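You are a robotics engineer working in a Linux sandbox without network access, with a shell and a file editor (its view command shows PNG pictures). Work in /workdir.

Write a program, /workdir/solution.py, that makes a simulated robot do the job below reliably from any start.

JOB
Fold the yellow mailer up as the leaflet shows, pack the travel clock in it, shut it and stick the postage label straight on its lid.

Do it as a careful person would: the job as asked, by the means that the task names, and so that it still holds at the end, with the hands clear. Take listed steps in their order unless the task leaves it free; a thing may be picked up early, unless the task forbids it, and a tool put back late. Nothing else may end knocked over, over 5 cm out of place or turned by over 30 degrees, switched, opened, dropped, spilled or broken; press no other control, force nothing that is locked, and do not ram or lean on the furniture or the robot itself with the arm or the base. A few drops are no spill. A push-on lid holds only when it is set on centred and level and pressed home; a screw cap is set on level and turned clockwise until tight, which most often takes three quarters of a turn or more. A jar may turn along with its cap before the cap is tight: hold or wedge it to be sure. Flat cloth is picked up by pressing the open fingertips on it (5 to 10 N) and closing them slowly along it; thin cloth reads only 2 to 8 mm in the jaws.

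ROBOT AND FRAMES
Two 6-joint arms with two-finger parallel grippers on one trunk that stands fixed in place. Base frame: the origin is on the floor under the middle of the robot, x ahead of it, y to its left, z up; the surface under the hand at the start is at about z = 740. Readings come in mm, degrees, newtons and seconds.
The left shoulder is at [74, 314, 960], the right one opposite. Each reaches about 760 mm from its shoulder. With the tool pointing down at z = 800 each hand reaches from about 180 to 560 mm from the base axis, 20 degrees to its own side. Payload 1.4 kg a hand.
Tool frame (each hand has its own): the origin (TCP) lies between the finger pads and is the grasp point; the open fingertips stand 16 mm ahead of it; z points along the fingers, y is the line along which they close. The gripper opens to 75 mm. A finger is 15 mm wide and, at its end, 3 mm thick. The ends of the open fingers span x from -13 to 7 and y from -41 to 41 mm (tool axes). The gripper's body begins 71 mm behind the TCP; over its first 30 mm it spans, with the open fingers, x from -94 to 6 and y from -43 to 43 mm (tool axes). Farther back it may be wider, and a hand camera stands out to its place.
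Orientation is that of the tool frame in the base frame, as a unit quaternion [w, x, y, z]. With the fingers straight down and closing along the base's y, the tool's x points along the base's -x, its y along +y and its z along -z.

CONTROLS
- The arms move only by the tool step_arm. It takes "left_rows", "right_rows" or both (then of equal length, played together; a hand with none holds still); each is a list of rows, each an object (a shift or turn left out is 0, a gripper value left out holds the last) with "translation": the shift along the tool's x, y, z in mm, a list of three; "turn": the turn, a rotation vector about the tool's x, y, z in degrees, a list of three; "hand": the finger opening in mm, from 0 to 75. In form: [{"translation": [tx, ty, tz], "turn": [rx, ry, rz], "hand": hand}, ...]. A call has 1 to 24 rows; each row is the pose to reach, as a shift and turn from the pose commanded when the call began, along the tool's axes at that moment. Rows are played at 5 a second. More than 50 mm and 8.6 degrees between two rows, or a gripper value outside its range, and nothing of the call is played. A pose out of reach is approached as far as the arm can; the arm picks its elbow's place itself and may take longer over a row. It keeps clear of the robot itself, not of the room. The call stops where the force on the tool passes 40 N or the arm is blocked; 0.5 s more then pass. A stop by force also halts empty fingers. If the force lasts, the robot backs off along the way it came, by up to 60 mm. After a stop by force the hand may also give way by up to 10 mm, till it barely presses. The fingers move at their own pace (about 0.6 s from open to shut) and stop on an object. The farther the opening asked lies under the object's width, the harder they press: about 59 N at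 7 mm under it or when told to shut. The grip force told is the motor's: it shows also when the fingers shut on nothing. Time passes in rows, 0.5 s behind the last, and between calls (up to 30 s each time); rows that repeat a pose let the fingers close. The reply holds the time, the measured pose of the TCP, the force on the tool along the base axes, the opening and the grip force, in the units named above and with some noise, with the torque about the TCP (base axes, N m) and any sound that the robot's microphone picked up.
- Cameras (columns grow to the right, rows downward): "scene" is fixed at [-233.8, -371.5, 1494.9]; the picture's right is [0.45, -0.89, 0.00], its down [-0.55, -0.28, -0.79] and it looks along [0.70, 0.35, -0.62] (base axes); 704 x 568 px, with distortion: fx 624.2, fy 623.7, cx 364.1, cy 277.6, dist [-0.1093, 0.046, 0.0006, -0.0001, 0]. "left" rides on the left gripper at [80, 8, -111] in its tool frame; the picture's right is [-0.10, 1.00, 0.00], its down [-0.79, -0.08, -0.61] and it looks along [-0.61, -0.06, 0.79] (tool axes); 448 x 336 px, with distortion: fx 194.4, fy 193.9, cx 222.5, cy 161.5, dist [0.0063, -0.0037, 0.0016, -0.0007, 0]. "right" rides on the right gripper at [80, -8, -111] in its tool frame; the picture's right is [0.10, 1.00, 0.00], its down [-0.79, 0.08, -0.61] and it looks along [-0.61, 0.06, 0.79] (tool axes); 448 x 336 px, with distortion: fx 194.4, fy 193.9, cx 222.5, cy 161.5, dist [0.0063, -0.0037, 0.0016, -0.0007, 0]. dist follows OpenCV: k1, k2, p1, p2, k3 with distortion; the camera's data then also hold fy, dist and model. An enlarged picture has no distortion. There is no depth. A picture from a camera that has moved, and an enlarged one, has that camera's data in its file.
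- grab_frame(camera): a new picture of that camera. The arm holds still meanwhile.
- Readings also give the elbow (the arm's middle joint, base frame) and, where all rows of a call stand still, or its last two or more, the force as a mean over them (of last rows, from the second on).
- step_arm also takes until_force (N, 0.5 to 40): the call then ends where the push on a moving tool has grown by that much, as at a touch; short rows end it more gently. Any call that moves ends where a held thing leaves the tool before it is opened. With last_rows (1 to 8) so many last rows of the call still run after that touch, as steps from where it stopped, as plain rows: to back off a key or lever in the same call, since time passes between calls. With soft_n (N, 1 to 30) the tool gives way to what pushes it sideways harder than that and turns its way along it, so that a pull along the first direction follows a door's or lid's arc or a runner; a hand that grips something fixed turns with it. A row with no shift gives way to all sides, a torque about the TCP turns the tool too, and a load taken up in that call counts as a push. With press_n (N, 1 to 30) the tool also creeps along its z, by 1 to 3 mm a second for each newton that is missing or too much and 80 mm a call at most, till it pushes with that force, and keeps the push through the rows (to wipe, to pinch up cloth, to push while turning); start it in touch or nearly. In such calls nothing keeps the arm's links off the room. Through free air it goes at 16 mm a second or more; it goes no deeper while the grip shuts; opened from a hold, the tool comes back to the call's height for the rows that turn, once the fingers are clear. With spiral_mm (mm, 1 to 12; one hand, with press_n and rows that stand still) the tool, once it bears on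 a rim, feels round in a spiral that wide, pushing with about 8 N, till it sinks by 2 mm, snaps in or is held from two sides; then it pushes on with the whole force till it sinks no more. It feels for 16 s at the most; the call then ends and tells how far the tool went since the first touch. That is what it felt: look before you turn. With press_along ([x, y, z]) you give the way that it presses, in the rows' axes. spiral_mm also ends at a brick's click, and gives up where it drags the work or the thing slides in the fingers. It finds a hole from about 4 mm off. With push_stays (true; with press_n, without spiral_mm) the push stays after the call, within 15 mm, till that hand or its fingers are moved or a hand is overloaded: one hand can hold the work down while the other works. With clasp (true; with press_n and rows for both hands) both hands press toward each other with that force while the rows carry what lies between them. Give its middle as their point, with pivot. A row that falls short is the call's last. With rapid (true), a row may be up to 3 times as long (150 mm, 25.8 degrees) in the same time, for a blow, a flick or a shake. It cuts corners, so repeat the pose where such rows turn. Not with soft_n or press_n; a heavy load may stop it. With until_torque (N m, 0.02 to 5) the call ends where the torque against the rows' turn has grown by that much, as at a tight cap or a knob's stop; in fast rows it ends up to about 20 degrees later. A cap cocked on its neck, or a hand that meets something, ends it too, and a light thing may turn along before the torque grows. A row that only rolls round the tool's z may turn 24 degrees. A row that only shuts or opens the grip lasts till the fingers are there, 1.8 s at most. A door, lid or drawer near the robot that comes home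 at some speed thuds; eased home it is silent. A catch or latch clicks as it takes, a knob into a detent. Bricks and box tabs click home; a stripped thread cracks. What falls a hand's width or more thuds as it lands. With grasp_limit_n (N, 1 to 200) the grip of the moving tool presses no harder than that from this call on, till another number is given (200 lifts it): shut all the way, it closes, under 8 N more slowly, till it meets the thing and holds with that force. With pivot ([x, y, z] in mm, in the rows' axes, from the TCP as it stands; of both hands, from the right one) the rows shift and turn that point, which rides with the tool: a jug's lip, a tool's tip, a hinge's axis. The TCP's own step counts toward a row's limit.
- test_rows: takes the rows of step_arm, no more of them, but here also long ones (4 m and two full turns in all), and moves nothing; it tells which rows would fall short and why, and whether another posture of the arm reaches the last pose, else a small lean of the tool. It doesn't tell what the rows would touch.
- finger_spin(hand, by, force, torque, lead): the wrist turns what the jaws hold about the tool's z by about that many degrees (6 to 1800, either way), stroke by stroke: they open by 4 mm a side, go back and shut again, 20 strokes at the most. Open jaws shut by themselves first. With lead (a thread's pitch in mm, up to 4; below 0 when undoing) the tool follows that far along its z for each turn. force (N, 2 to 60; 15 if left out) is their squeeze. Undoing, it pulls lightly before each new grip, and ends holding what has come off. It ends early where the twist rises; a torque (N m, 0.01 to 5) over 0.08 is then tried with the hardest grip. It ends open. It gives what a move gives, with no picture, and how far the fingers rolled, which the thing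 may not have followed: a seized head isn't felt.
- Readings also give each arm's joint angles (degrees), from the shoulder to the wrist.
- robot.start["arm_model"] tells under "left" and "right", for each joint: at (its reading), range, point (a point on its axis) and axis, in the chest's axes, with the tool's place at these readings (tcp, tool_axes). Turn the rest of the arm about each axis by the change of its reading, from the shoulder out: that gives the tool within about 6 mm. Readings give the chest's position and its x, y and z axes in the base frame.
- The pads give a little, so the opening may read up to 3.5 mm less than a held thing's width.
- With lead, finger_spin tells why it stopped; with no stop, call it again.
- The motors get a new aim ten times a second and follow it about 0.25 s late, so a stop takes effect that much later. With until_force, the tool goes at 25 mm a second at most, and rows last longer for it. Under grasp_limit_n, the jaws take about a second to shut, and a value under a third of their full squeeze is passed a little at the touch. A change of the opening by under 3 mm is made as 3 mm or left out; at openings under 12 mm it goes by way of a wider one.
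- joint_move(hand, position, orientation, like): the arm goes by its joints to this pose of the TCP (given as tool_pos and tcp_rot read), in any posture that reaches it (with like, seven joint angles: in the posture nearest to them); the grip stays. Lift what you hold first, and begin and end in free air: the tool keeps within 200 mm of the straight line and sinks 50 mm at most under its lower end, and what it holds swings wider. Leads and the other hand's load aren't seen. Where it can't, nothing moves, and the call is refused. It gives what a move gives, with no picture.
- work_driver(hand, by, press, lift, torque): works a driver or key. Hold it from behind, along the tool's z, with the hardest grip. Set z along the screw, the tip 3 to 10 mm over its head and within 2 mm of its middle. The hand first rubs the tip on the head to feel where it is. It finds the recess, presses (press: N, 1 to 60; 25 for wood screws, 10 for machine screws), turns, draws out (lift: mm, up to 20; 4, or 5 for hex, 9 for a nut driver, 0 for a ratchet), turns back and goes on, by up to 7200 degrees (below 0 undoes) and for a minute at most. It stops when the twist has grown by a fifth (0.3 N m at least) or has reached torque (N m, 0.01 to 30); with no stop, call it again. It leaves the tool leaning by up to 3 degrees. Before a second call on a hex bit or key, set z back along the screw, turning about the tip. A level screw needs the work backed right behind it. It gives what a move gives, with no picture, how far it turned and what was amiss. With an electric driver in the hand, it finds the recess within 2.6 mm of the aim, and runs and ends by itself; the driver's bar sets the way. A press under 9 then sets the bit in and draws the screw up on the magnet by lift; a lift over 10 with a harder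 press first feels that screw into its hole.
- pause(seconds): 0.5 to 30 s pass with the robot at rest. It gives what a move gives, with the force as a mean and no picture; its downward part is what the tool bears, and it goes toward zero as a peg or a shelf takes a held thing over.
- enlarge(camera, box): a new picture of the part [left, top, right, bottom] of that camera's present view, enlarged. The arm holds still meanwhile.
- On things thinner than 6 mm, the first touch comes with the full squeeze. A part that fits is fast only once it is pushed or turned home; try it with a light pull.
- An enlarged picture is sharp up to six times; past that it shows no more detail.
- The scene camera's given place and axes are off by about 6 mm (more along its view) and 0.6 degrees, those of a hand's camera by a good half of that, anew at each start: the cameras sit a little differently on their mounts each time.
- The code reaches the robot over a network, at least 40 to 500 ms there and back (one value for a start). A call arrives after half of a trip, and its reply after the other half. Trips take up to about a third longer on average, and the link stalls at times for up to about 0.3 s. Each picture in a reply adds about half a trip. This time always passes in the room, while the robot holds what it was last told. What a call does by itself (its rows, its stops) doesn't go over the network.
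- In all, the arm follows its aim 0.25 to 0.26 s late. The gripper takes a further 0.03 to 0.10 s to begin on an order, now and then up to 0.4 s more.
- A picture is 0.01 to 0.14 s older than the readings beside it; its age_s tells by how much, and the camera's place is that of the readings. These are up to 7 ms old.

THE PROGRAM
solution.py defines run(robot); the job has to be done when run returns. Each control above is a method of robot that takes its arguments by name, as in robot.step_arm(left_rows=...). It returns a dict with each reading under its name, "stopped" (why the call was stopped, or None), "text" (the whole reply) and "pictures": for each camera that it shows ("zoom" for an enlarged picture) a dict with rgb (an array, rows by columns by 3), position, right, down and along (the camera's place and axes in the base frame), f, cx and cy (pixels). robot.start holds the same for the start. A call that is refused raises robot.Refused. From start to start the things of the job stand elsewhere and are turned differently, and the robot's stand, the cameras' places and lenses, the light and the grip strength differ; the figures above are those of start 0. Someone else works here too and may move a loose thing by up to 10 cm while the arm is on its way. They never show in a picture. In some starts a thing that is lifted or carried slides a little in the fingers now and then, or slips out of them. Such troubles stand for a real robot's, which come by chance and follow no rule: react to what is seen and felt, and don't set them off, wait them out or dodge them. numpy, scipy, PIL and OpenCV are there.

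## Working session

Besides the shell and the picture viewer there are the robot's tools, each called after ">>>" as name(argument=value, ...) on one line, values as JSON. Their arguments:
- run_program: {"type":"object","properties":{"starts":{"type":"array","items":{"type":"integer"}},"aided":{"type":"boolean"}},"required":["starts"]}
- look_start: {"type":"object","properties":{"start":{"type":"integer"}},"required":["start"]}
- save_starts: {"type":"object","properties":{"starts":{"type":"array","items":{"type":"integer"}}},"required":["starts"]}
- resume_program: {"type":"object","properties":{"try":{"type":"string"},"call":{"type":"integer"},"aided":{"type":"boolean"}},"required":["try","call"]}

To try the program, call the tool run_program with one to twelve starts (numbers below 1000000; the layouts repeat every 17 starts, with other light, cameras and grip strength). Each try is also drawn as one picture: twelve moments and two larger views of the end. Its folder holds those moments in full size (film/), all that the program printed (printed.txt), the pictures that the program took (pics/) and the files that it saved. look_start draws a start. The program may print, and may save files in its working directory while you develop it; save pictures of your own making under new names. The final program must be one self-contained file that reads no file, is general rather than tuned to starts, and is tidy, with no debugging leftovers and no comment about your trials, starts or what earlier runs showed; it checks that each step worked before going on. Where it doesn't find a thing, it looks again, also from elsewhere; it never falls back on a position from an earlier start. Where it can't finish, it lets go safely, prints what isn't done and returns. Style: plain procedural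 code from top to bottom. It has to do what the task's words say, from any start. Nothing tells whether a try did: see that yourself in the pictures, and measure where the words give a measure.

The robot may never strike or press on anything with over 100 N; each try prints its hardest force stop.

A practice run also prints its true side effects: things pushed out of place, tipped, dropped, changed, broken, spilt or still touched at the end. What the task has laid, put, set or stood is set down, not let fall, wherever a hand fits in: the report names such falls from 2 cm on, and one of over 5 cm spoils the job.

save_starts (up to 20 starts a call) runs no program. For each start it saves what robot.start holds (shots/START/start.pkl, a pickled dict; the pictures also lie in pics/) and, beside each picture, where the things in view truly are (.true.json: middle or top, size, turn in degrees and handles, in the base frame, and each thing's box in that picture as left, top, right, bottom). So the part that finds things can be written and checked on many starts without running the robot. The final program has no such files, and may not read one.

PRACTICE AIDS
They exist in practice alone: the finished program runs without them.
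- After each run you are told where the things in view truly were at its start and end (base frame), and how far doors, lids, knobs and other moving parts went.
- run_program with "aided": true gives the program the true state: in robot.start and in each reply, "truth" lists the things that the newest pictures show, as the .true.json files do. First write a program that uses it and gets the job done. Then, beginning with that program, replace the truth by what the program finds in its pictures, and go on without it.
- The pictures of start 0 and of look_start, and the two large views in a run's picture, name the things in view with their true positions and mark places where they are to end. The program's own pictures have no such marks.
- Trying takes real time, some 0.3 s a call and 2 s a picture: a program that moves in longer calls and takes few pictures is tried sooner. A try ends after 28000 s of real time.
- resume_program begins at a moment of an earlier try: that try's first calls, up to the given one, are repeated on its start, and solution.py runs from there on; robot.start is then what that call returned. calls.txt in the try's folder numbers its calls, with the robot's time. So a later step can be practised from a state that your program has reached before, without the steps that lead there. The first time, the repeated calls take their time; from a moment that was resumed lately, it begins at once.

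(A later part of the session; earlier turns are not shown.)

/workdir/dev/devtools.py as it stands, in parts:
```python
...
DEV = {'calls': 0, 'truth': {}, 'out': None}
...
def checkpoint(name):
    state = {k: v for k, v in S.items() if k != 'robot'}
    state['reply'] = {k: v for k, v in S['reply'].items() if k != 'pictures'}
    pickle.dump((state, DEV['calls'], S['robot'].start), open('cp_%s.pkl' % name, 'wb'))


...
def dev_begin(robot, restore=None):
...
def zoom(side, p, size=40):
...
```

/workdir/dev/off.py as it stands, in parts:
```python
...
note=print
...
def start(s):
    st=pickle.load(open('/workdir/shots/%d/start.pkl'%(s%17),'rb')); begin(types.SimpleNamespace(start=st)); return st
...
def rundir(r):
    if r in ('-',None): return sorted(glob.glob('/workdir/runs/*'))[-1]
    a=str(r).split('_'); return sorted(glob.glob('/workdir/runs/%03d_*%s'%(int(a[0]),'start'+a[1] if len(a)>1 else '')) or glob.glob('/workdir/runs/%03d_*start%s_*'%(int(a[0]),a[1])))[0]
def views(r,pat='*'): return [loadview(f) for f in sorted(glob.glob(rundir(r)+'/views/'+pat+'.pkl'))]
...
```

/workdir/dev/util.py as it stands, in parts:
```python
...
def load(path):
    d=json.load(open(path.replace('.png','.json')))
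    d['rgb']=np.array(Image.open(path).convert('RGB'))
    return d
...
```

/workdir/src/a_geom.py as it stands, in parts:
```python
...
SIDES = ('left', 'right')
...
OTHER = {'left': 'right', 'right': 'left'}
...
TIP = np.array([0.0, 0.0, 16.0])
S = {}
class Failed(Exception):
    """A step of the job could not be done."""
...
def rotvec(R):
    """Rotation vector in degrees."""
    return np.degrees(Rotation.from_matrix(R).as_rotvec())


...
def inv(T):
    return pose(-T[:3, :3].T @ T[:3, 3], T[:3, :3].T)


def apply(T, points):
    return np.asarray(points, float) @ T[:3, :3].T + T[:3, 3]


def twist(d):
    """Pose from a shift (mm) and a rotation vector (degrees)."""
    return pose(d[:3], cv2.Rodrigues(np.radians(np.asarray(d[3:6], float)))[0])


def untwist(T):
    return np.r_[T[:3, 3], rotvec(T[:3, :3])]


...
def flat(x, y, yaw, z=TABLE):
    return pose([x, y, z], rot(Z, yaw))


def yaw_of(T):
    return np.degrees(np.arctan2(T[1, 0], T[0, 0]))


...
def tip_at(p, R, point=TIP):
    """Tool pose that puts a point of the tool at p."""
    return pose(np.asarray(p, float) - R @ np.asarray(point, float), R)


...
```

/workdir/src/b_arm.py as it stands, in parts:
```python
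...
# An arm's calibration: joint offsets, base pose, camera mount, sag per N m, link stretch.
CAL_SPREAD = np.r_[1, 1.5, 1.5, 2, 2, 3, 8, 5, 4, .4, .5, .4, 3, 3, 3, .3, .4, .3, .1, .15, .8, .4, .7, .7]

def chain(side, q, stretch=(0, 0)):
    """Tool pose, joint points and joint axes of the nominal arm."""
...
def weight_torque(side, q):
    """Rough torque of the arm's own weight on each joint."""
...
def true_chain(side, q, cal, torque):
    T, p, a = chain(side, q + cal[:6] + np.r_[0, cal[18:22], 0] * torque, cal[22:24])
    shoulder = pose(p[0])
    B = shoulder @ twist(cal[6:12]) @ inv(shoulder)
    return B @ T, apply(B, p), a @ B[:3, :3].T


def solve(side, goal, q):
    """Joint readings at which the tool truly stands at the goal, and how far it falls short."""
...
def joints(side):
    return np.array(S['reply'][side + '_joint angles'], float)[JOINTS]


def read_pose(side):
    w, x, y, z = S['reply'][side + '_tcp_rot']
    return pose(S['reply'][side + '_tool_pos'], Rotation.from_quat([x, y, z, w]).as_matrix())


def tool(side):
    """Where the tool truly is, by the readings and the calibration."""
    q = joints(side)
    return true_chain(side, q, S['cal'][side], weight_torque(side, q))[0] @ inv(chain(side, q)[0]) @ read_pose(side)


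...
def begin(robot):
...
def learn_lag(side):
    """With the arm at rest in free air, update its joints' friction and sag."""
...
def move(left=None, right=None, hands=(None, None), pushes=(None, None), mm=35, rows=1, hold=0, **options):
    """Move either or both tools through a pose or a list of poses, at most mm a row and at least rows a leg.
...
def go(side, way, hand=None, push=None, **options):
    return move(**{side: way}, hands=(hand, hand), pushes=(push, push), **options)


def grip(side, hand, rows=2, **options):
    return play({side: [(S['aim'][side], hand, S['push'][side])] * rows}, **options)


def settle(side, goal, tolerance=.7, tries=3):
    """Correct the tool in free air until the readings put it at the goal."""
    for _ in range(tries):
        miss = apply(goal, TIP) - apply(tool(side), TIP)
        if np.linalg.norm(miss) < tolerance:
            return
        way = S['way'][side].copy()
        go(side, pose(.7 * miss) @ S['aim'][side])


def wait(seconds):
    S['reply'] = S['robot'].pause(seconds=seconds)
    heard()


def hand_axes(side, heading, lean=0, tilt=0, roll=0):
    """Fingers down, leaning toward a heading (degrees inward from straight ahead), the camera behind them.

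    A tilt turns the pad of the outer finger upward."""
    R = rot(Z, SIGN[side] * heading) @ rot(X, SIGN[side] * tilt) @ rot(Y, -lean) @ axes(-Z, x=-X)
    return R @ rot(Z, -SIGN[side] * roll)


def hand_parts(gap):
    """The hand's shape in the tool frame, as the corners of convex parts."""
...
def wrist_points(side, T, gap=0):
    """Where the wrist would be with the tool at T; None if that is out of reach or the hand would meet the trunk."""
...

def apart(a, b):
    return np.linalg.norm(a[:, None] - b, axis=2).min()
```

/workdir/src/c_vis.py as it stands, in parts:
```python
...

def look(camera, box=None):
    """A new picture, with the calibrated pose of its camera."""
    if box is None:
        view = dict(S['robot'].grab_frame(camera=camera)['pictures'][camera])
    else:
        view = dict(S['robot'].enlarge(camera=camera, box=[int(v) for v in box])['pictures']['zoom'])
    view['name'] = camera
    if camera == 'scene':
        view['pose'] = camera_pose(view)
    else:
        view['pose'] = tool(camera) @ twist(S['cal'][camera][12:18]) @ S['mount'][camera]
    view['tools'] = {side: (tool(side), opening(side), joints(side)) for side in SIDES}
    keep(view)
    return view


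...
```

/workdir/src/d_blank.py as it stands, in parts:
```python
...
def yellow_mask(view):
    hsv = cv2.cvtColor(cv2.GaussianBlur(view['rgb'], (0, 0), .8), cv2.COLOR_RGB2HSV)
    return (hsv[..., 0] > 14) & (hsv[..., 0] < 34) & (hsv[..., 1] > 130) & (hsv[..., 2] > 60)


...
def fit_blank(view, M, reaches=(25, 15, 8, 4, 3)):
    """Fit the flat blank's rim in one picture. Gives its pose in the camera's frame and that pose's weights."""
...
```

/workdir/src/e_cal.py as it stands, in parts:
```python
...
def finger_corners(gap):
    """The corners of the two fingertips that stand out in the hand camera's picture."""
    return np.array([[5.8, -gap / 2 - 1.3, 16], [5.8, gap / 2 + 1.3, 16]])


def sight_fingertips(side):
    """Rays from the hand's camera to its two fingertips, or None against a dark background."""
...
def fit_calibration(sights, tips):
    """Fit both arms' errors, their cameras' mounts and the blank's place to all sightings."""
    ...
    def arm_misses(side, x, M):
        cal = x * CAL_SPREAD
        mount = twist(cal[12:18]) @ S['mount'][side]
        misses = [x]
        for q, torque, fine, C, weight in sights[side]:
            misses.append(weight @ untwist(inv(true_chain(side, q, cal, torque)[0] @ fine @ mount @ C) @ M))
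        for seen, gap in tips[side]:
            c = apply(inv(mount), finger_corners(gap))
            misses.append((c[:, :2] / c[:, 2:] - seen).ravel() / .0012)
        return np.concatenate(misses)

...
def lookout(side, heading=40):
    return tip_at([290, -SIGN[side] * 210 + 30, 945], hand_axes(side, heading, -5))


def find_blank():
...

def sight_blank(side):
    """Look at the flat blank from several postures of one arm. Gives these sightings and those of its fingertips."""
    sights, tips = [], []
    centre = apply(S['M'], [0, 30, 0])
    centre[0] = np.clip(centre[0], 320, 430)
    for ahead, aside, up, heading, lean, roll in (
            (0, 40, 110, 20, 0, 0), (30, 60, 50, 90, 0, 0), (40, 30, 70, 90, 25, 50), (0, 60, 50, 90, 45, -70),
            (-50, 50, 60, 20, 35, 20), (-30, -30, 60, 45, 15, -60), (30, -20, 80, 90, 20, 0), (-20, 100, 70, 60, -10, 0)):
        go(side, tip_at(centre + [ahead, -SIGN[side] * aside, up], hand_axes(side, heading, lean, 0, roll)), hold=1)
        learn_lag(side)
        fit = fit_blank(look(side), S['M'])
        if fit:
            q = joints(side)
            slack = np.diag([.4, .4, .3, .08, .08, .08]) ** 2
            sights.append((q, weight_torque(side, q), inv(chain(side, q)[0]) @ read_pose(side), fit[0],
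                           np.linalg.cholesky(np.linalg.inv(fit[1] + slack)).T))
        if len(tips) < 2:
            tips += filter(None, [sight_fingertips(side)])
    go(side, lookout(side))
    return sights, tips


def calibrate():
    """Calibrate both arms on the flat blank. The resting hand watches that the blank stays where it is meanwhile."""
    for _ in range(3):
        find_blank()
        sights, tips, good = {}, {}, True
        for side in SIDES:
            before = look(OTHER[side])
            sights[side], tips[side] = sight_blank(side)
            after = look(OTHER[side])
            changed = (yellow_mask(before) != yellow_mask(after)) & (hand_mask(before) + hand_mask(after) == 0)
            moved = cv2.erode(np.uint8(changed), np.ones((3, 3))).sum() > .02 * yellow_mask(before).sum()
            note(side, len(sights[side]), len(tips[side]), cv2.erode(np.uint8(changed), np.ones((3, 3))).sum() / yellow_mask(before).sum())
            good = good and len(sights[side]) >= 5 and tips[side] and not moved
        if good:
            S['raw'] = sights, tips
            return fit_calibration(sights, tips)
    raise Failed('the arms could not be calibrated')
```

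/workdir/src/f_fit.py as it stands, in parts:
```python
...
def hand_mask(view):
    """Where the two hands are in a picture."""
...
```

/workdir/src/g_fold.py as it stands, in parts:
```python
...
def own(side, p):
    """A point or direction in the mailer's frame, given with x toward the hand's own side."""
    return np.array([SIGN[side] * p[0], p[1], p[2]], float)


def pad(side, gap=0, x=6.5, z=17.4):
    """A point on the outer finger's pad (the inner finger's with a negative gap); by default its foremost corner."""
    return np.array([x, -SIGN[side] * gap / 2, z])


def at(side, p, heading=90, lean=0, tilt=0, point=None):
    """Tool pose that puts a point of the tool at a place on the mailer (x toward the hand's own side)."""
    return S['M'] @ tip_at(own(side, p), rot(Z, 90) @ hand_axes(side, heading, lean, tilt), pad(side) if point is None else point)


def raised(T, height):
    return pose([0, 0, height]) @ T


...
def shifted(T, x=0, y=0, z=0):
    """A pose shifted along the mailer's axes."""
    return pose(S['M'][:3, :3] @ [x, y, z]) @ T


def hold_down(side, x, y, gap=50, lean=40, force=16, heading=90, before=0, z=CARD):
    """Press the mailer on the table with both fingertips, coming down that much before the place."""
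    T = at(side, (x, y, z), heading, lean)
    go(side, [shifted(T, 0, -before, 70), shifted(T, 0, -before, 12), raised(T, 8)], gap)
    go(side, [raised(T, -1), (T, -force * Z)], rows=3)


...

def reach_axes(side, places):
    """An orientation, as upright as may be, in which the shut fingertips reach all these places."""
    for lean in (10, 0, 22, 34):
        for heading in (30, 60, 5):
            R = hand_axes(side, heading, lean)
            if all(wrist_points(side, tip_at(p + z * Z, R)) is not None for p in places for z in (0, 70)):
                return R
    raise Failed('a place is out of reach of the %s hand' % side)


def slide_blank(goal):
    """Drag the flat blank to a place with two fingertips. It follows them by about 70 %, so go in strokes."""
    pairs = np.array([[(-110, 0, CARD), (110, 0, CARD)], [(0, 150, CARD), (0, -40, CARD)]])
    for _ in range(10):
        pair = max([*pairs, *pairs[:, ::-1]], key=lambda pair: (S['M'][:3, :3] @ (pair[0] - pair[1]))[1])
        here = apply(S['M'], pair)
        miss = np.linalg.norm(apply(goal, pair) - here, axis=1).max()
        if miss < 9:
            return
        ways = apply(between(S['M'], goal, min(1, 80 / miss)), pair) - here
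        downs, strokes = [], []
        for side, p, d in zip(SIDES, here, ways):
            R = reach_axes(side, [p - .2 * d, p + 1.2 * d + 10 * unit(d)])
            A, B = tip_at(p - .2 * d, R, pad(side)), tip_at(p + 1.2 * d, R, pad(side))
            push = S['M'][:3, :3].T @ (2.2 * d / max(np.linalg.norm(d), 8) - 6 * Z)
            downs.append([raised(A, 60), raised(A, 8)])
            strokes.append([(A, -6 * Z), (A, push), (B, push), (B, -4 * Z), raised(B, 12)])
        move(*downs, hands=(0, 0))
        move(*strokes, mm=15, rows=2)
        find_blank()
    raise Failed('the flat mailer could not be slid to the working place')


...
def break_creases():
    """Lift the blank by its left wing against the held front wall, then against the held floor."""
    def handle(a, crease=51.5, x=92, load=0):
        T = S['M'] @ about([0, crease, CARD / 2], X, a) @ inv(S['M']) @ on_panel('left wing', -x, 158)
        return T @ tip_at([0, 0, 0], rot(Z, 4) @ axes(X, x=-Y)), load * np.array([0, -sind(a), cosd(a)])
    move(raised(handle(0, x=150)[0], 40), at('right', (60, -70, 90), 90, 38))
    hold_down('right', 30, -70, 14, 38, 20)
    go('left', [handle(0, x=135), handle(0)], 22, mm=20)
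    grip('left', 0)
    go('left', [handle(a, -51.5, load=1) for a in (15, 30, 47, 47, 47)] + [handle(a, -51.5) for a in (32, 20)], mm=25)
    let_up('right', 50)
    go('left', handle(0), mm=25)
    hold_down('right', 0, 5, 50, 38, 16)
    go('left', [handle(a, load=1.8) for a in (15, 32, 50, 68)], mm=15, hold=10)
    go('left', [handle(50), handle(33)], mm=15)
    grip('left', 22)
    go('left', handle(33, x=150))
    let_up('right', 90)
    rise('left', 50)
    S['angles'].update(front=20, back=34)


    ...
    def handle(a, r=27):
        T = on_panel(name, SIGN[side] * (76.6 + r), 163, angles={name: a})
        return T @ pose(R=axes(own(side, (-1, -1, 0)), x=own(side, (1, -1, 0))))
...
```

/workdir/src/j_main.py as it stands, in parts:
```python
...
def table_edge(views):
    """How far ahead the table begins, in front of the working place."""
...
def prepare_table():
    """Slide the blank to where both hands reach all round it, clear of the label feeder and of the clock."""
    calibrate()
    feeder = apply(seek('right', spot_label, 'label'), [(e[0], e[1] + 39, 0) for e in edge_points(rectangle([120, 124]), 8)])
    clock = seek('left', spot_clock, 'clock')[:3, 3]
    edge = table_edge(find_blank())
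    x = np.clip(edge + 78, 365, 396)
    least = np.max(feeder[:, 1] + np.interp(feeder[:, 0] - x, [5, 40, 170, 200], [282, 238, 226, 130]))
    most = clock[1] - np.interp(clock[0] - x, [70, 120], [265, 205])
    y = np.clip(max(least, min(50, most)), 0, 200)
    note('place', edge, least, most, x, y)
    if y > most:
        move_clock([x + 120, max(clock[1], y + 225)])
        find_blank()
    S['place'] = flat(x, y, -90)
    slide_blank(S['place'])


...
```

```bash
cd /workdir && cat > dev/c2.py <<'E'
import sys; sys.path.insert(0,'/workdir/dev')
from off import *
D={}
for r in sys.argv[1:]:
    cps=sorted(glob.glob(rundir(r)+'/cp_*.pkl'),key=lambda f:int(f.split('_')[-1][:-4]))
    state,calls,st=pickle.load(open(cps[0],'rb'))
    begin(types.SimpleNamespace(start=st))
    for v in views(r):
        if v['n']>calls or v.get('dist') is None: continue
        side=v['name']; T,gap,q=v['tools'][side]; fine=inv(chain(side,q)[0])@T
        cal=state['cal'][side]
        P=true_chain(side,q,cal,weight_torque(side,q))[0]@fine@twist(cal[12:18])@S['mount'][side]
        b=fit_blank({**v,'pose':P},state['M'],(12,8,4,3))
        m=v['truth'].get('yellow mailer')
        if b:
            d=D.setdefault((r,side),dict(st=st,s=[],tips=state['raw'][1][side],cal=cal))
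            if m: d['M']=flat(*m['centre'][:2],yaw_of(state['M'])); d['yaw']=m['yaw']
            if all(np.abs(q-o[0]).max()>3 for o in d['s']): d['s'].append((q,weight_torque(side,q),fine,b[0],b[1]))
pickle.dump(D,open('/tmp/cal.pkl','wb'))
print({k:len(d['s']) for k,d in D.items()})
E
python3 dev/c2.py 69_8 69_0 69_9 69_10
cat > dev/c3.py <<'E'
import sys; sys.path.insert(0,'/workdir/dev')
from off import *
D=pickle.load(open('/tmp/cal.pkl','rb'))
for (r,side),d in D.items():
    begin(types.SimpleNamespace(start=d['st'])); print(r,side)
    for q,tq,fine,C,cov in sorted(d['s'],key=lambda s:s[0][3]):
        goal=d['M']@inv(C)@inv(S['mount'][side])@inv(fine)
        f=least_squares(lambda x:untwist(inv(chain(side,q+x)[0])@goal),np.zeros(6))
        print('  ',' '.join('%4.0f'%a for a in q),'|',' '.join('%5.2f'%a for a in tq[1:]),'|',' '.join('%5.1f'%a for a in f.x))
E
python3 dev/c3.py
```

```text
{('69_8', 'left'): 9, ('69_8', 'right'): 9, ('69_0', 'left'): 9, ('69_0', 'right'): 7, ('69_9', 'left'): 11, ('69_9', 'right'): 9, ('69_10', 'left'): 9, ('69_10', 'right'): 4}
69_8 left
     48   22  123    3  106    3 |  8.15  4.92  1.11 -0.16  0.00 |  -1.5   1.2   0.2   0.1  -0.2   1.1
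     20   42   99   20   48    6 | 10.45  4.71  0.70  0.44  0.00 |  -0.2   0.7  -0.9   1.8   0.5   2.9
     34   39   90   37   69 -104 | 10.58  5.25  0.62  0.24  0.00 |  -1.3   1.6  -1.3   2.5  -0.2   1.4
     42   44   83   39   90   57 | 11.21  5.32  0.63  0.01  0.00 |  -0.5   1.7  -1.7   2.1   1.2   2.1
     40   55   57   56   75  -48 | 12.57  5.62  0.57  0.18  0.00 |  -0.7   0.8   0.1   1.1   0.1   2.3
     38   60   57   64   90  -52 | 12.51  5.15  0.18 -0.00 -0.00 |  -1.2   1.2  -0.7   1.5   0.1   2.0
     37   55   62   73   94  -23 | 11.77  4.80 -0.15 -0.05 -0.00 |  -0.8   0.6  -0.1   0.8   0.5   2.3
     20    5  105   74   91  -20 |  5.90  5.12  0.05 -0.02 -0.00 |  -1.4   0.2  -0.0   0.8  -0.1   1.8
     36   56   49   75   90   16 | 12.36  5.26  0.17 -0.01 -0.00 |  -0.8   1.3  -1.5   1.5   0.8   2.5
69_8 right
     43   18  130   -1  103   -0 |  7.36  4.78  1.14 -0.13 -0.00 |  -0.9   0.6  -0.7   0.6   0.6   1.3
     14   42  101   24   47    0 | 10.20  4.55  0.56  0.46  0.00 |   0.1   1.2  -1.6   1.1   1.1   2.3
     38   39   91   35   88   54 | 10.61  5.24  0.66  0.02  0.00 |  -0.3   0.6  -0.3   0.5   1.8   1.8
     29   36   96   36   69 -108 | 10.04  5.08  0.56  0.25 -0.00 |   0.7   0.6  -0.9   1.5   1.8   2.9
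     36   48   69   51   74  -52 | 11.85  5.52  0.56  0.18 -0.00 |   0.4   1.5  -2.3   1.8   1.5   2.6
     35   52   70   58   90  -56 | 11.70  5.00  0.17  0.00  0.00 |   0.1   1.6  -2.2   1.6   1.4   2.5
     33   49   73   67   94  -26 | 11.12  4.71 -0.12 -0.05  0.00 |   0.1   1.6  -2.2   1.1   1.4   2.4
     33   48   62   69   90   13 | 11.59  5.25  0.19  0.00  0.00 |  -0.5   0.9  -1.0   0.4   1.4   1.9
     30   12   97   76   91  -10 |  6.88  5.11  0.03 -0.01  0.00 |  -0.8   0.8  -0.7   0.2   1.0   1.6
69_0 left
     30   -6  155   -0   86   -4 |  3.81  4.62  1.09  0.04  0.00 |   1.4  -4.3   2.8  -1.4   2.0   3.8
     36   14  130   21   88   51 |  6.56  4.54  0.65  0.02 -0.00 |   1.5  -2.6   1.9  -1.7   2.3   4.3
      2   26  127   24   45  -17 |  7.30  3.52  0.25  0.49 -0.00 |  -0.4  -3.4   3.9  -3.9   0.6   3.1
     23   12  130   27   68 -115 |  6.32  4.47  0.50  0.26  0.00 |  -0.3  -2.7   2.3  -1.8   0.3   2.4
     33   20  113   35   73  -55 |  7.93  4.95  0.54  0.20  0.00 |   0.3  -2.9   3.3  -3.2   0.7   3.2
     31   26  115   39   90  -59 |  8.01  4.25  0.19 -0.00  0.00 |   0.1  -2.9   3.1  -2.8   0.3   3.0
     29   23  117   49   95  -30 |  7.34  4.04 -0.10 -0.06 -0.00 |   1.0  -2.9   2.7  -2.7   0.6   3.6
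     29   20  107   53   90    9 |  7.85  4.87  0.19 -0.00  0.00 |   0.7  -3.3   3.2  -2.9   1.0   3.7
     20    6  104   74   92  -20 |  5.95  5.10  0.04 -0.02 -0.00 |   0.2  -3.8   2.6  -2.2   0.3   3.2
69_0 right
     38   35  116   -1   56   27 |  9.39  4.54  1.04  0.33  0.00 |  -0.5  -1.7   2.7  -3.0  -2.5   1.6
     62   25  117    9  103   22 |  8.67  5.07  1.06 -0.14  0.00 |   0.2  -2.0   2.7  -2.9  -2.1   2.7
     61   34  100   24  101   45 |  9.97  5.25  0.85 -0.13  0.00 |   0.5  -2.0   3.4  -3.7  -1.9   2.8
     54   55   59   64   90  -17 | 12.27  5.28  0.26 -0.00  0.00 |  -0.0  -2.8   5.5  -5.0  -1.9   2.9
     53   59   51   70   90   -9 | 12.51  5.24  0.17 -0.00 -0.00 |   0.1  -3.5   7.2  -6.0  -1.8   3.0
     52   55   49   76   90   32 | 12.27  5.28  0.19  0.00  0.00 |  -0.0  -3.5   6.4  -5.3  -2.0   3.1
     30   12   97   76   91  -10 |  6.82  5.11  0.03 -0.01 -0.00 |  -0.6  -2.0   1.4  -2.1  -2.1   2.3
69_9 left
     50   29  112    9  106    5 |  9.25  5.11  1.06 -0.16 -0.00 |  -3.3   4.3  -4.6   6.6  -0.6  -2.8
     24   46   92   20   50   12 | 11.15  4.99  0.78  0.42  0.00 |  -1.1   5.7  -9.2  11.4   0.6  -1.5
     36   45   78   41   70 -101 | 11.49  5.45  0.65  0.23 -0.00 |  -1.6   5.4  -7.7   9.6   0.9  -1.3
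     44   52   67   46   89   60 | 12.27  5.55  0.64  0.01  0.00 |  -2.2   6.3  -9.3  10.3   0.6  -2.0
     41   71   25   71   74  -47 | 13.70  5.64  0.59  0.18 -0.00 |  -1.4   7.1 -10.9  11.1   0.4  -0.0
     20    6  104   75   92  -20 |  5.99  5.10  0.03 -0.02  0.00 |  -1.9   4.6  -4.0   5.1   0.7  -1.3
     40   74   26   79   89  -50 | 13.50  5.30  0.21  0.01 -0.00 |  -1.6   7.9 -12.0  11.7   0.3   0.1
     41   77   23   80   90  -49 | 13.57  5.29  0.21 -0.00 -0.00 |  -1.6   6.3  -8.9   9.9   0.4   0.3
     39   69   23   80   90   19 | 13.37  5.42  0.43 -0.00  0.00 |  -1.9   6.2  -9.1  10.0   0.2  -0.0
     39   71   18   80   90   19 | 13.51  5.45  0.52  0.00  0.00 |  -1.9   3.8  -3.9   7.3   0.2  -0.1
     40   68   37   80   93  -20 | 12.99  5.10  0.00 -0.04  0.00 |  -1.4   8.4 -13.3  12.2   0.9   0.0
69_9 right
     36   15  134   -2   99   -7 |  7.01  4.76  1.16 -0.09 -0.00 |   0.7  -0.3   0.1  -1.6  -0.0   2.1
      9   44   96   31   46   -8 | 10.40  4.53  0.43  0.48  0.00 |   1.0  -1.2   1.3  -2.9   0.4   2.9
     33   36   96   33   87   48 | 10.19  5.14  0.65  0.03  0.00 |   0.3   0.3  -0.3  -2.0   0.4   1.7
     23   35   96   38   67 -114 |  9.91  5.03  0.51  0.26 -0.00 |   1.2  -2.2   4.2  -3.5   0.7   2.5
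     31   46   72   51   73  -57 | 11.60  5.46  0.52  0.20 -0.00 |   1.6  -1.6   3.2  -3.6   0.5   3.2
     29   51   73   57   90  -60 | 11.56  4.99  0.18  0.00  0.00 |   1.1  -1.3   3.3  -3.6  -0.0   2.9
     28   47   76   66   95  -32 | 10.94  4.68 -0.11 -0.06  0.00 |   1.1  -0.7   2.1  -3.4  -0.4   2.4
     28   48   64   69   90    8 | 11.51  5.21  0.17 -0.00  0.00 |   0.7   0.1   0.4  -2.4   0.1   2.3
     30   11   98   76   91  -10 |  6.74  5.10  0.02 -0.01  0.00 |   1.1  -0.5   0.5  -2.2  -0.1   2.7
69_10 left
      6  -13  160    5   75  -26 |  2.77  4.70  1.01  0.16  0.00 |   1.9  -0.2  -0.1   1.2   3.2  -1.7
     21    6  140   20   84   36 |  5.28  4.38  0.61  0.07  0.00 |   2.3  -0.1  -0.8   1.7   3.6  -1.7
     12    7  136   28   73 -115 |  5.46  4.43  0.48  0.20  0.00 |   0.9   0.3  -0.9   1.9   3.1  -3.0
     20   15  122   37   72  -69 |  6.85  4.69  0.40  0.22  0.00 |   1.6   0.0  -0.5   1.5   3.4  -2.4
     17   20  124   37   90  -73 |  6.99  4.11  0.18  0.00  0.00 |   1.5  -0.2  -0.6   1.7   3.1  -2.6
    -14   31  120   43   47  -39 |  7.63  3.26 -0.21  0.46  0.00 |   2.6  -0.4  -0.3   1.1   3.0  -1.7
     14   17  125   45   98  -45 |  6.44  3.97 -0.03 -0.09 -0.00 |   1.6  -0.0  -0.8   1.6   3.0  -2.4
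     14   14  116   50   90   -6 |  6.81  4.75  0.18  0.00  0.00 |   2.0   0.0  -0.9   1.6   3.1  -2.2
     19    6  104   75   91  -20 |  6.00  5.11  0.04 -0.02 -0.00 |   1.1   0.1  -1.1   1.3   2.9  -2.8
69_10 right
     47   43  100    1   62   36 | 10.91  5.09  1.17  0.27 -0.00 |  -1.1   1.6  -2.2   4.1  -0.4  -3.0
     54   40   99    8   78   32 | 10.74  5.30  1.14  0.13 -0.00 |  -1.3   1.8  -2.1   3.8  -0.4  -2.9
     30   12   97   76   91  -10 |  6.87  5.10  0.02 -0.01  0.00 |  -0.7   1.1  -0.5   2.1  -0.6  -1.8
     52   50   52   79   89   25 | 11.76  5.23  0.13  0.01  0.00 |  -1.2   2.1  -2.6   3.2  -0.2  -2.3
```

```bash
cd /workdir && cp -r src src_bak2 && python3 - <<'E'
import re
p='src/b_arm.py'; s=open(p).read()
s=s.replace('''def tool(side):
    """Where the tool truly is, by the readings and the calibration."""
    q = joints(side)
    return true_chain(side, q, S['cal'][side], weight_torque(side, q))[0] @ inv(chain(side, q)[0]) @ read_pose(side)
''','''def reading(side):
    """The arm's joint angles, their loads, and what the read pose has beyond these rounded angles."""
    q = joints(side)
    return q, weight_torque(side, q), inv(chain(side, q)[0]) @ read_pose(side)


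def tool(side, read=None, cal=None):
    """Where the tool truly is, by the readings and the calibration."""
    q, torque, fine = read or reading(side)
    return true_chain(side, q, S['cal'][side] if cal is None else cal, torque)[0] @ fine
''')
s=s.replace("CAL_SPREAD = np.r_[1, 1.5, 1.5, 2, 2, 3, 8, 5, 4, .4, .5, .4, 3, 3, 3, .3, .4, .3, .1, .15, .8, .4, .7, .7]","CAL_SPREAD = np.r_[1.3, 2, 2, 3, 2, 3, 8, 5, 4, .4, .5, .4, 3.5, 3, 3.5, .3, .4, .3, .1, .15, .8, .4, .7, .7]")
a=s.index('def settle('); b=s.index('def wait(')
s=s[:a]+s[b:]
s=s[:s.index('def apart(')]
open(p,'w').write(s)
p='src/c_vis.py'; s=open(p).read()
s=s.replace('''def look(camera, box=None):''','''def eye(side, read=None, cal=None):
    """Where the hand's camera truly is."""
    cal = S['cal'][side] if cal is None else cal
    return tool(side, read, cal) @ twist(cal[12:18]) @ S['mount'][side]


def look(camera, box=None):''')
s=s.replace("""        view['pose'] = tool(camera) @ twist(S['cal'][camera][12:18]) @ S['mount'][camera]
""","""        view['pose'], view['read'] = eye(camera), reading(camera)
""")
open(p,'w').write(s)
E
cat > dev/c4.py <<'E'
import sys; sys.path.insert(0,'/workdir/dev')
from off import *
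D=pickle.load(open('/tmp/cal.pkl','rb'))
slack=np.diag([.4,.4,.3,.08,.08,.08])**2
base=np.r_[1.3, 2, 2, 3, 2, 3, 8, 5, 4, .4, .5, .4, 3.5, 3, 3.5, .3, .4, .3, .1, .15, .8, .4, .7, .7]
def model(side,q,tq,c):
    return true_chain(side,q+c[24:30]*(q-[30,40,90,45,90,0])/100+c[30:36]*np.tanh(tq/.1),c[:24],tq)[0]
J={}
for k,d in D.items():
    side=k[1]; begin(types.SimpleNamespace(start=d['st']))
    sp=np.r_[base,[.5]*6,[.1]*6]
    def raw(c): return [untwist(inv(model(side,q,tq,c)@fine@twist(c[12:18])@S['mount'][side]@C)@d['M']) for q,tq,fine,C,cov in d['s']]
    W=[np.linalg.cholesky(np.linalg.inv(s[4]+slack)).T for s in d['s']]
    def data(c):
        r=[w@e for w,e in zip(W,raw(c))]
        for seen,gap in d['tips']:
            p=apply(inv(twist(c[12:18])@S['mount'][side]),finger_corners(gap)); r.append((p[:,:2]/p[:,2:]-seen).ravel()/.0012)
        return np.concatenate(r)
    f=least_squares(lambda x:np.r_[x,data(x*sp)],np.zeros(len(sp)))
    A=f.jac[len(sp):]/sp; J[k]=(A,A@(f.x*sp)-f.fun[len(sp):]); print(k,round(f.cost),len(A),(f.x*sp)[:24].round(1))
pickle.dump(J,open('/tmp/J.pkl','wb'))
from scipy.optimize import minimize
def nll(l):
    t=0
    for A,y in J.values():
        K=A*np.exp(2*l[:-1])@A.T+np.exp(2*l[-1])*np.eye(len(y)); t+=.5*y@np.linalg.solve(K,y)+.5*np.linalg.slogdet(K)[1]
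    return t+.5*((l-l0)**2).sum()
l0=np.log(np.r_[sp,1]); r=minimize(nll,l0); print(nll(l0),r.fun); e=np.exp(r.x)
for i in range(0,37,6): print(e[i:i+6])
E
python3 dev/c4.py
```

```text
('69_8', 'left') 85 62 [-0.2 -0.8  0.   1.6 -0.1  2.8  7.4  4.   2.   0.3 -0.8  0.  -0.  -2.5  5.3  0.1 -0.5 -0.   0.1  0.1  0.3 -0.  -0.4  1.3]
('69_8', 'right') 47 62 [ 0.2 -1.   0.2  0.7  1.4  2.6  2.3 -1.2 -0.4 -0.1 -0.5  0.  -4.8 -1.4  4.1 -0.4 -0.2 -0.1  0.1  0.   0.3 -0.  -0.2  0.5]
('69_0', 'left') 32 62 [ -0.7  -1.   -0.2  -1.8   0.5   1.9 -10.9  -1.2   0.6  -0.1  -0.6   0.1   0.4  -2.   -0.5  -0.1  -0.7  -0.2   0.1   0.    0.4   0.1  -0.    0.3]
('69_0', 'right') 46 50 [ -0.1   0.6  -0.3  -3.   -2.7   2.9  -9.7 -10.9   3.1  -0.1  -1.   -0.   -0.9  -0.4   0.9  -0.1   0.4  -0.1   0.   -0.    0.3   0.1  -0.4   0.7]
('69_9', 'left') 588 74 [-0.3  5.  -1.6  7.7 -0.7  1.3 10.8  8.7 -1.1  1.1 -0.9  0.  -2.4  0.2  5.3  0.2  0.1  0.5 -0.1 -0.7  1.5  0.5 -0.5 -0.7]
('69_9', 'right') 64 62 [ 0.2 -2.   0.2 -1.9  0.4  1.8 -7.2 -3.6  2.3  0.1  0.   0.  -7.8  4.9  6.9 -0.3 -0.1 -0.1  0.1  0.   0.5  0.1 -0.8  1.1]
('69_10', 'left') 45 62 [ 1.5 -0.6 -0.1  0.8  3.7 -2.4  5.  -0.6  3.3 -0.7 -0.4 -0.1  0.7 -2.9  1.2  0.1 -0.1 -0.1  0.1  0.   0.3  0.2 -0.1  0.6]
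('69_10', 'right') 10 32 [-1.1  0.6 -0.1  2.7 -1.  -2.3  1.8 -0.6  0.3 -0.1 -1.  -0.1 -3.7  2.   4.3 -0.1 -0.  -0.1  0.  -0.   0.3 -0.1  0.   0.5]
1399.5973067101625 947.7792980941962
[0.74 1.35 0.54 3.27 1.78 2.29]
[7.48 4.81 1.56 0.58 0.65 0.35]
[3.53 2.47 4.04 0.23 0.35 0.15]
[0.06 0.31 0.7  0.23 0.47 0.7 ]
[0.74 0.77 0.26 0.93 0.26 0.13]
[0.1  0.1  0.1  0.07 0.08 0.1 ]
[2.39]
```

```bash
cd /workdir && cat > /tmp/c5.py <<'E'
import sys; sys.path.insert(0,'/workdir/dev')
from off import *
D=pickle.load(open('/tmp/cal.pkl','rb'))
d=D['69_9','left']; side='left'
begin(types.SimpleNamespace(start=d['st']))
for q,tq,fine,C,cov in d['s']:
    T=d['M']@inv(C)@inv(S['mount'][side]); N=chain(side,q)[0]@fine
    print(q.round(),apply(N,TIP).round(),(apply(T,TIP)-apply(N,TIP)).round(1),rotvec(T[:3,:3]@N[:3,:3].T).round(1),np.sqrt(np.diag(cov)).round(2))
print(S['model']['left']['low'],S['model']['left']['high'],S['model']['left']['point'])
E
python3 /tmp/c5.py; ./nt 69 9 | sed -n 3,14p | cut -c1-150; sed -n 1,22p runs/069_start9/calls.txt | cut -c1-150
```

```text
[ 20.   6. 104.  75.  92. -20.] [289. 239. 945.] [-0.8 11.8  1.9] [2.4 5.3 0.6] [1.36 1.81 3.09 0.68 0.89 0.34]
[39. 69. 23. 80. 90. 19.] [446. -30. 846.] [ -9.8  29.5 -12.3] [4.8 5.7 1.9] [0.22 0.1  0.15 0.06 0.1  0.06]
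[ 41.  77.  23.  80.  90. -49.] [464.  -2. 785.] [-13.1  30.1 -11.4] [5.  5.4 1.9] [0.11 0.14 0.22 0.08 0.11 0.05]
[  36.   45.   78.   41.   70. -101.] [467. -27. 812.] [  1.3  20.1 -16.7] [4.9 4.9 0.6] [0.14 0.13 0.16 0.07 0.08 0.06]
[24. 46. 92. 20. 50. 12.] [428.   4. 791.] [  2.9  10.3 -12.2] [3.6 6.1 0.2] [0.23 0.14 0.18 0.07 0.06 0.07]
[ 50.  29. 112.   9. 106.   5.] [377.  -3. 798.] [ 10.5  25.8 -17.7] [5.7 4.2 0.6] [0.09 0.09 0.14 0.05 0.05 0.05]
[44. 52. 67. 46. 89. 60.] [401. -87. 803.] [  5.8  24.7 -15.1] [5.7 4.7 0.4] [0.2  0.05 0.09 0.05 0.07 0.04]
[ 41.  71.  25.  71.  74. -47.] [461. -77. 820.] [-11.1  28.1 -16.9] [5.7 6.1 1.3] [0.48 0.97 0.68 0.28 0.2  0.29]
[ 40.  68.  37.  80.  93. -20.] [424.  32. 803.] [-7.2 23.8 -4.5] [5.3 5.1 1.3] [0.1  0.17 0.48 0.14 0.23 0.05]
[39. 71. 18. 80. 90. 19.] [457. -38. 850.] [-10.4  30.4 -14.7] [4.6 5.5 1.8] [0.24 0.11 0.15 0.06 0.11 0.07]
[ 40.  74.  26.  79.  89. -50.] [463.   0. 789.] [-13.   29.4 -11.6] [5.1 5.7 1.7] [0.11 0.14 0.2  0.07 0.09 0.05]
[-145.  -85.   17.  -85.    5. -115.] [170. 115. 172.  85. 175. 115.] [[ 60.  300.  -40.9]
 [ 77.2 289.9   0. ]
 [133.  257.2 256. ]
 [350.2 130.  238.7]
 [385.2 109.5 165.3]
 [351.5 129.  129.4]]
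found [414.61 -59.35] -86.9
#5 t7 L(-30 27 103) e(13 16 -5) f(-2 -2 2) o74.9 R(118 -137 205) e(0 -1 1) f(0 0 -1) o74.9  M 428 -49 741 y-89 t0 |  !lshort=-4
#8 t11 L(-61 53 43) e(5 4 -5) f(0 0 1) o74.9  |  !lshort=-4
#11 t14 L(-33 59 69) e(-1 -3 2) f(0 0 -1) o74.9  |  
#13 t19 L(-63 10 49) e(-1 -2 1) f(0 0 0) o74.9  |  
#15 t22 L(-62 -38 54) e(-5 -3 -2) f(0 2 -1) o74.9  |  !hands=2
#17 t25 L(29 -21 60) e(-1 1 3) f(0 1 -1) o74.9  |  !hands=3
#19 t29 L(14 45 77) e(-1 1 0) f(1 1 -1) o74.9  |  
#21 t32 L(-96 11 62) e(11 13 -8) f(-2 -2 2) o74.9  |  
#23 t35 L(-315 -117 203) e(-5 -4 -1) f(1 1 2) o74.9  |  
left 4 2 0.0
#26 t37 R(41 5 106) e(0 -2 -3) f(0 0 1) o74.9  |  
1 2.7 s step_arm
2 2.9 s grab_frame
3 3.2 s grab_frame
4 4.2 s grab_frame
5 7.1 s step_arm
6 7.3 s grab_frame
7 7.6 s enlarge
8 10.8 s step_arm
9 11.0 s grab_frame
10 11.4 s enlarge
11 14.1 s step_arm
12 14.3 s grab_frame
13 18.9 s step_arm
14 19.1 s grab_frame
15 21.9 s step_arm
16 22.1 s grab_frame
17 25.0 s step_arm
18 25.3 s grab_frame
19 29.3 s step_arm
20 29.4 s grab_frame
21 31.8 s step_arm
22 32.0 s grab_frame
```

```bash
cd /workdir && python3 - <<'E'
p='src/e_cal.py'; s=open(p).read()
s=s.replace('''        mount = twist(cal[12:18]) @ S['mount'][side]
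        misses = [x]
        for q, torque, fine, C, weight in sights[side]:
            misses.append(weight @ untwist(inv(true_chain(side, q, cal, torque)[0] @ fine @ mount @ C) @ M))
        for seen, gap in tips[side]:
            c = apply(inv(mount), finger_corners(gap))
''','''        misses = [x] + [weight @ untwist(inv(eye(side, read, cal) @ C) @ M) for read, C, weight in sights[side]]
        for seen, gap in tips[side]:
            c = apply(inv(twist(cal[12:18]) @ S['mount'][side]), finger_corners(gap))
''')
s=s[:s.index('def sight_blank(')]+'''def tour(side, count, height):
    """Look at the flat blank from several postures of one arm. Gives the pictures and sightings of the fingertips."""
    views, tips = [], []
    middle = flat(*np.clip(S['M'][:2, 3], [345, 20], [385, 130]), -90) @ inv(S['M'])
    for x, y, z, *posture in [(100, 0, 100, 45, 28, 0), (80, 0, 50, 0, 30, 15), (60, 40, 55, 25, 0, 0), (45, 20, 40, 90, 34, 0),
                              (40, 0, 60, 90, 34, 25), (45, 120, 50, 90, 35, 0), (90, 100, 60, 5, 20, 20), (150, 10, 55, 0, 5, 10),
                              (130, 0, 45, 75, 30, -10), (70, 40, 95, 90, 50, 0), (30, 30, 70, 90, 32, -35)][:count]:
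        go(side, middle @ at(side, (x, y, z + height), *posture), hold=1)
        learn_lag(side)
        views.append(look(side))
        if len(tips) < 2:
            tips += filter(None, [sight_fingertips(side)])
    go(side, lookout(side))
    return views, tips


def sight_blank(view):
    """The arm's readings for a picture, the blank's pose before its camera and the weights of that pose; or None."""
    fit = fit_blank({**view, 'pose': eye(view['name'], view['read'])}, S['M'])
    for tilt in ((5, 0), (-5, 0), (0, 5), (0, -5)):
        fit = fit or fit_blank({**view, 'pose': view['pose'] @ twist([0, 0, 0, *tilt, 0])}, S['M'])
    slack = np.diag([.4, .4, .3, .08, .08, .08]) ** 2
    return fit and (view['read'], fit[0], np.linalg.cholesky(np.linalg.inv(fit[1] + slack)).T)


def calibrate(count, height):
    """Calibrate both arms on the flat blank. The resting hand watches that the blank stays where it is meanwhile."""
    for _ in range(4):
        find_blank()
        views, tips, still = {}, {}, True
        for side in SIDES:
            before = look(OTHER[side])
            views[side], tips[side] = tour(side, count, height)
            after = look(OTHER[side])
            changed = (yellow_mask(before) != yellow_mask(after)) & (hand_mask(before) + hand_mask(after) == 0)
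            still = still and cv2.erode(np.uint8(changed), np.ones((3, 3))).sum() < .02 * yellow_mask(before).sum()
        for _ in range(2 * still):
            sights = {side: list(filter(None, map(sight_blank, views[side]))) for side in SIDES}
            note('sights', [(len(sights[side]), len(tips[side])) for side in SIDES])
            fit_calibration(sights, tips)
            if all(len(sights[side]) >= .75 * count and tips[side] for side in SIDES):
                return
    raise Failed('the arms could not be calibrated')


'''
open(p,'w').write(s)
p='src/g_fold.py'; s=open(p).read()
s=s.replace('''def reach_axes(side, places):
    """An orientation, as upright as may be, in which the shut fingertips reach all these places."""
    for lean in (10, 0, 22, 34):
        for heading in (30, 60, 5):
            R = hand_axes(side, heading, lean)
            if all(wrist_points(side, tip_at(p + z * Z, R)) is not None for p in places for z in (0, 70)):
                return R
''','''def reach_axes(side, places):
    """An orientation, as upright as may be, in which the shut fingertips reach all these places with room to spare."""
    for lean in (10, 0, 22, 34, -10):
        for heading in (30, 60, 5, 85):
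            R = hand_axes(side, heading, lean)
            if all(wrist_points(side, tip_at(p + d, R)) is not None for p in places for d in (0, 70 * Z, (-25, 0, -25))):
                return R
''')
s=s.replace("if miss < 9:","if miss < 13:").replace("tip_at(p + 1.2 * d, R, pad(side))","tip_at(p + 1.2 * d + 4 * d / miss, R, pad(side))")
open(p,'w').write(s)
p='src/j_main.py'; s=open(p).read()
s=s.replace("    calibrate()\n","    calibrate(4, 45)\n")
s=s.replace('''    edge = table_edge(find_blank())
    x = np.clip(edge + 78, 365, 396)
''','''    S['edge'] = table_edge(find_blank())
    x = np.clip(S['edge'] + 52, 365, 380)
''').replace("note('place', edge,","note('place', S['edge'],")
s=s.replace("    slide_blank(S['place'])\n","    slide_blank(flat(x - 15, y, -90))\n    calibrate(11, 0)\n")
open(p,'w').write(s)
E
cat dev/t.py; python3 - <<'E'
import sys; sys.path.insert(0,'/workdir/dev')
from off import *
start(10)
for h,l in ((30,10),(60,10),(30,0),(85,10)):
    c=apply(tip_at([240,90,743],hand_axes('right',h,l)),hand_parts(0).reshape(-1,3)); print(h,l,c[c[:,0]<170].round())
E
```

```text
def run(robot):
    dev_begin(robot,('027_start8','placed'))
    S.update(angles=dict.fromkeys(NAMES[1:], 0),clicks=0,M=flat(355,70,-90),place=flat(365,50,-90)); DEV['quiet']=-2.5
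    raise_walls(); close_sides(); pack(); shut(); stick_label()
    pickle.dump(DEV['rec'],open('/tmp/rec.pkl','wb'))
30 10 [[142.  11. 843.]
 [137.   8. 876.]
 [122.  45. 843.]
 [117.  42. 876.]]
60 10 [[161.  -8. 843.]
 [158. -13. 876.]]
30 0 [[159.  20. 863.]
 [159.  20. 897.]
 [139.  55. 863.]
 [139.  55. 897.]]
85 10 []
```

```bash
cd /workdir && python3 - <<'E'
p='src/g_fold.py'; s=open(p).read()
s=s.replace('''    move(raised(handle(0, x=150)[0], 40), at('right', (60, -70, 90), 90, 38))
    hold_down('right', 30, -70, 14, 38, 20)
    go('left', [handle(0, x=135), handle(0)], 22, mm=20)
    grip('left', 0)
''','''
    def drag(x):
        S['M'] = flat(x, S['place'][1, 3], -90)
        go('left', handle(0), mm=10, rows=3)
    move(raised(handle(0, x=150)[0], 40), at('right', (60, -60, 90), 90, 38))
    go('left', [handle(0, x=135), handle(0)], 22, mm=20)
    grip('left', 0)
    drag(max(S['place'][0, 3], S['edge'] + 82))
    hold_down('right', 30, -70, 14, 38, 20)
''').replace('''    go('left', handle(0), mm=25)
    hold_down('right', 0, 5''','''    go('left', handle(0), mm=25)
    drag(S['place'][0, 3])
    hold_down('right', 0, 5''')
open(p,'w').write(s)
E
cat > dev/x.py <<'E'
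def variant(k):
    side,x,y,gap='left',116.8,154,40
    inward=-X
    def st(past,z,lean=0,tilt=10,turn=10,dy=0):
        return at(side,np.array([x,y+dy,z])+past*inward,turn,lean,tilt,pad(side,gap))
    P=own(side,6*inward)
    if k in (0,1,2):
        turn=20 if k==2 else 10; d=(2.5,6,6)[k]; t=14 if k==2 else 10
        go(side,[st(-9,50,0,t,turn),st(-7,8,0,t,turn)],gap)
        go(side,[st(-7,-1,0,t,turn),st(2,-1,0,t,turn),(st(-1,0,0,t,turn),P-2.5*Z),(st(-1,0,0,t,turn),P-d*Z)],mm=4,rows=2)
        if k==0: zoom(side,(-116,154,3),16)
        go(side,[(st(-1,0,22,t,turn-1),P-(d-1.5)*Z)])
        if k==0: zoom(side,(-116,154,3),16)
        go(side,[(st(1,0,38,26,0),P-(d-2.5)/2*Z)])
        if k==0: zoom(side,(-116,154,3),16)
        go(side,[(st(6,15,38,26,0),P/2+Z)],rows=3)
    else:
        lean,t={3:(5,14),4:(38,26),5:(20,18)}[k]
        go(side,[st(-9,50,lean,t,0),st(-7,8,lean,t,0)],gap)
        go(side,[st(-7,-1,lean,t,0),st(2,-1,lean,t,0),(st(-1,0,lean,t,0),P-2.5*Z)],mm=4,rows=2)
        go(side,[(st(1,12,lean,t,0),P+Z)],rows=2)
    go(side,[S['aim'][side],shifted(S['aim'][side],-20,0,5),shifted(S['aim'][side],-20,0,40)],rows=2)
    note('VARIANT',k,'rest',DEV['truth']['yellow mailer left lid wing']['now'])
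    if DEV['truth']['yellow mailer left lid wing']['now']>1:
        T=at(side,(112,165,3),0,20,0,pad(side,-gap))
        go(side,[raised(T,45),raised(T,5),(T,-6*Z),(T,-6*Z),(T,-6*Z),raised(T,20)],rows=3)
def run(robot):
    dev_begin(robot); DEV['step']=.7
    DEV['point']={'left':pad('left',40),'right':pad('right')}
    prepare_table()
    move(at('left', (140, 110, 80), 10, 5, 10), at('right', (60, 135, 90), 90, 35))
    hold_down('right', 35, 148, 70, 35, 20)
    T=at('left',(128,154,0),10,0,10,pad('left',40))
    go('left',[raised(T,40),raised(T,8)],40)
    for f in (0,3,6,10): go('left',(T,-f*Z),rows=3)
    go('left',raised(T,20))
    checkpoint('ready'); note('ready',DEV['calls'])
    for k in (0,1,2,3,4,5): variant(k)
E
./mk x
```

```text
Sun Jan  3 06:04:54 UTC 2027
```

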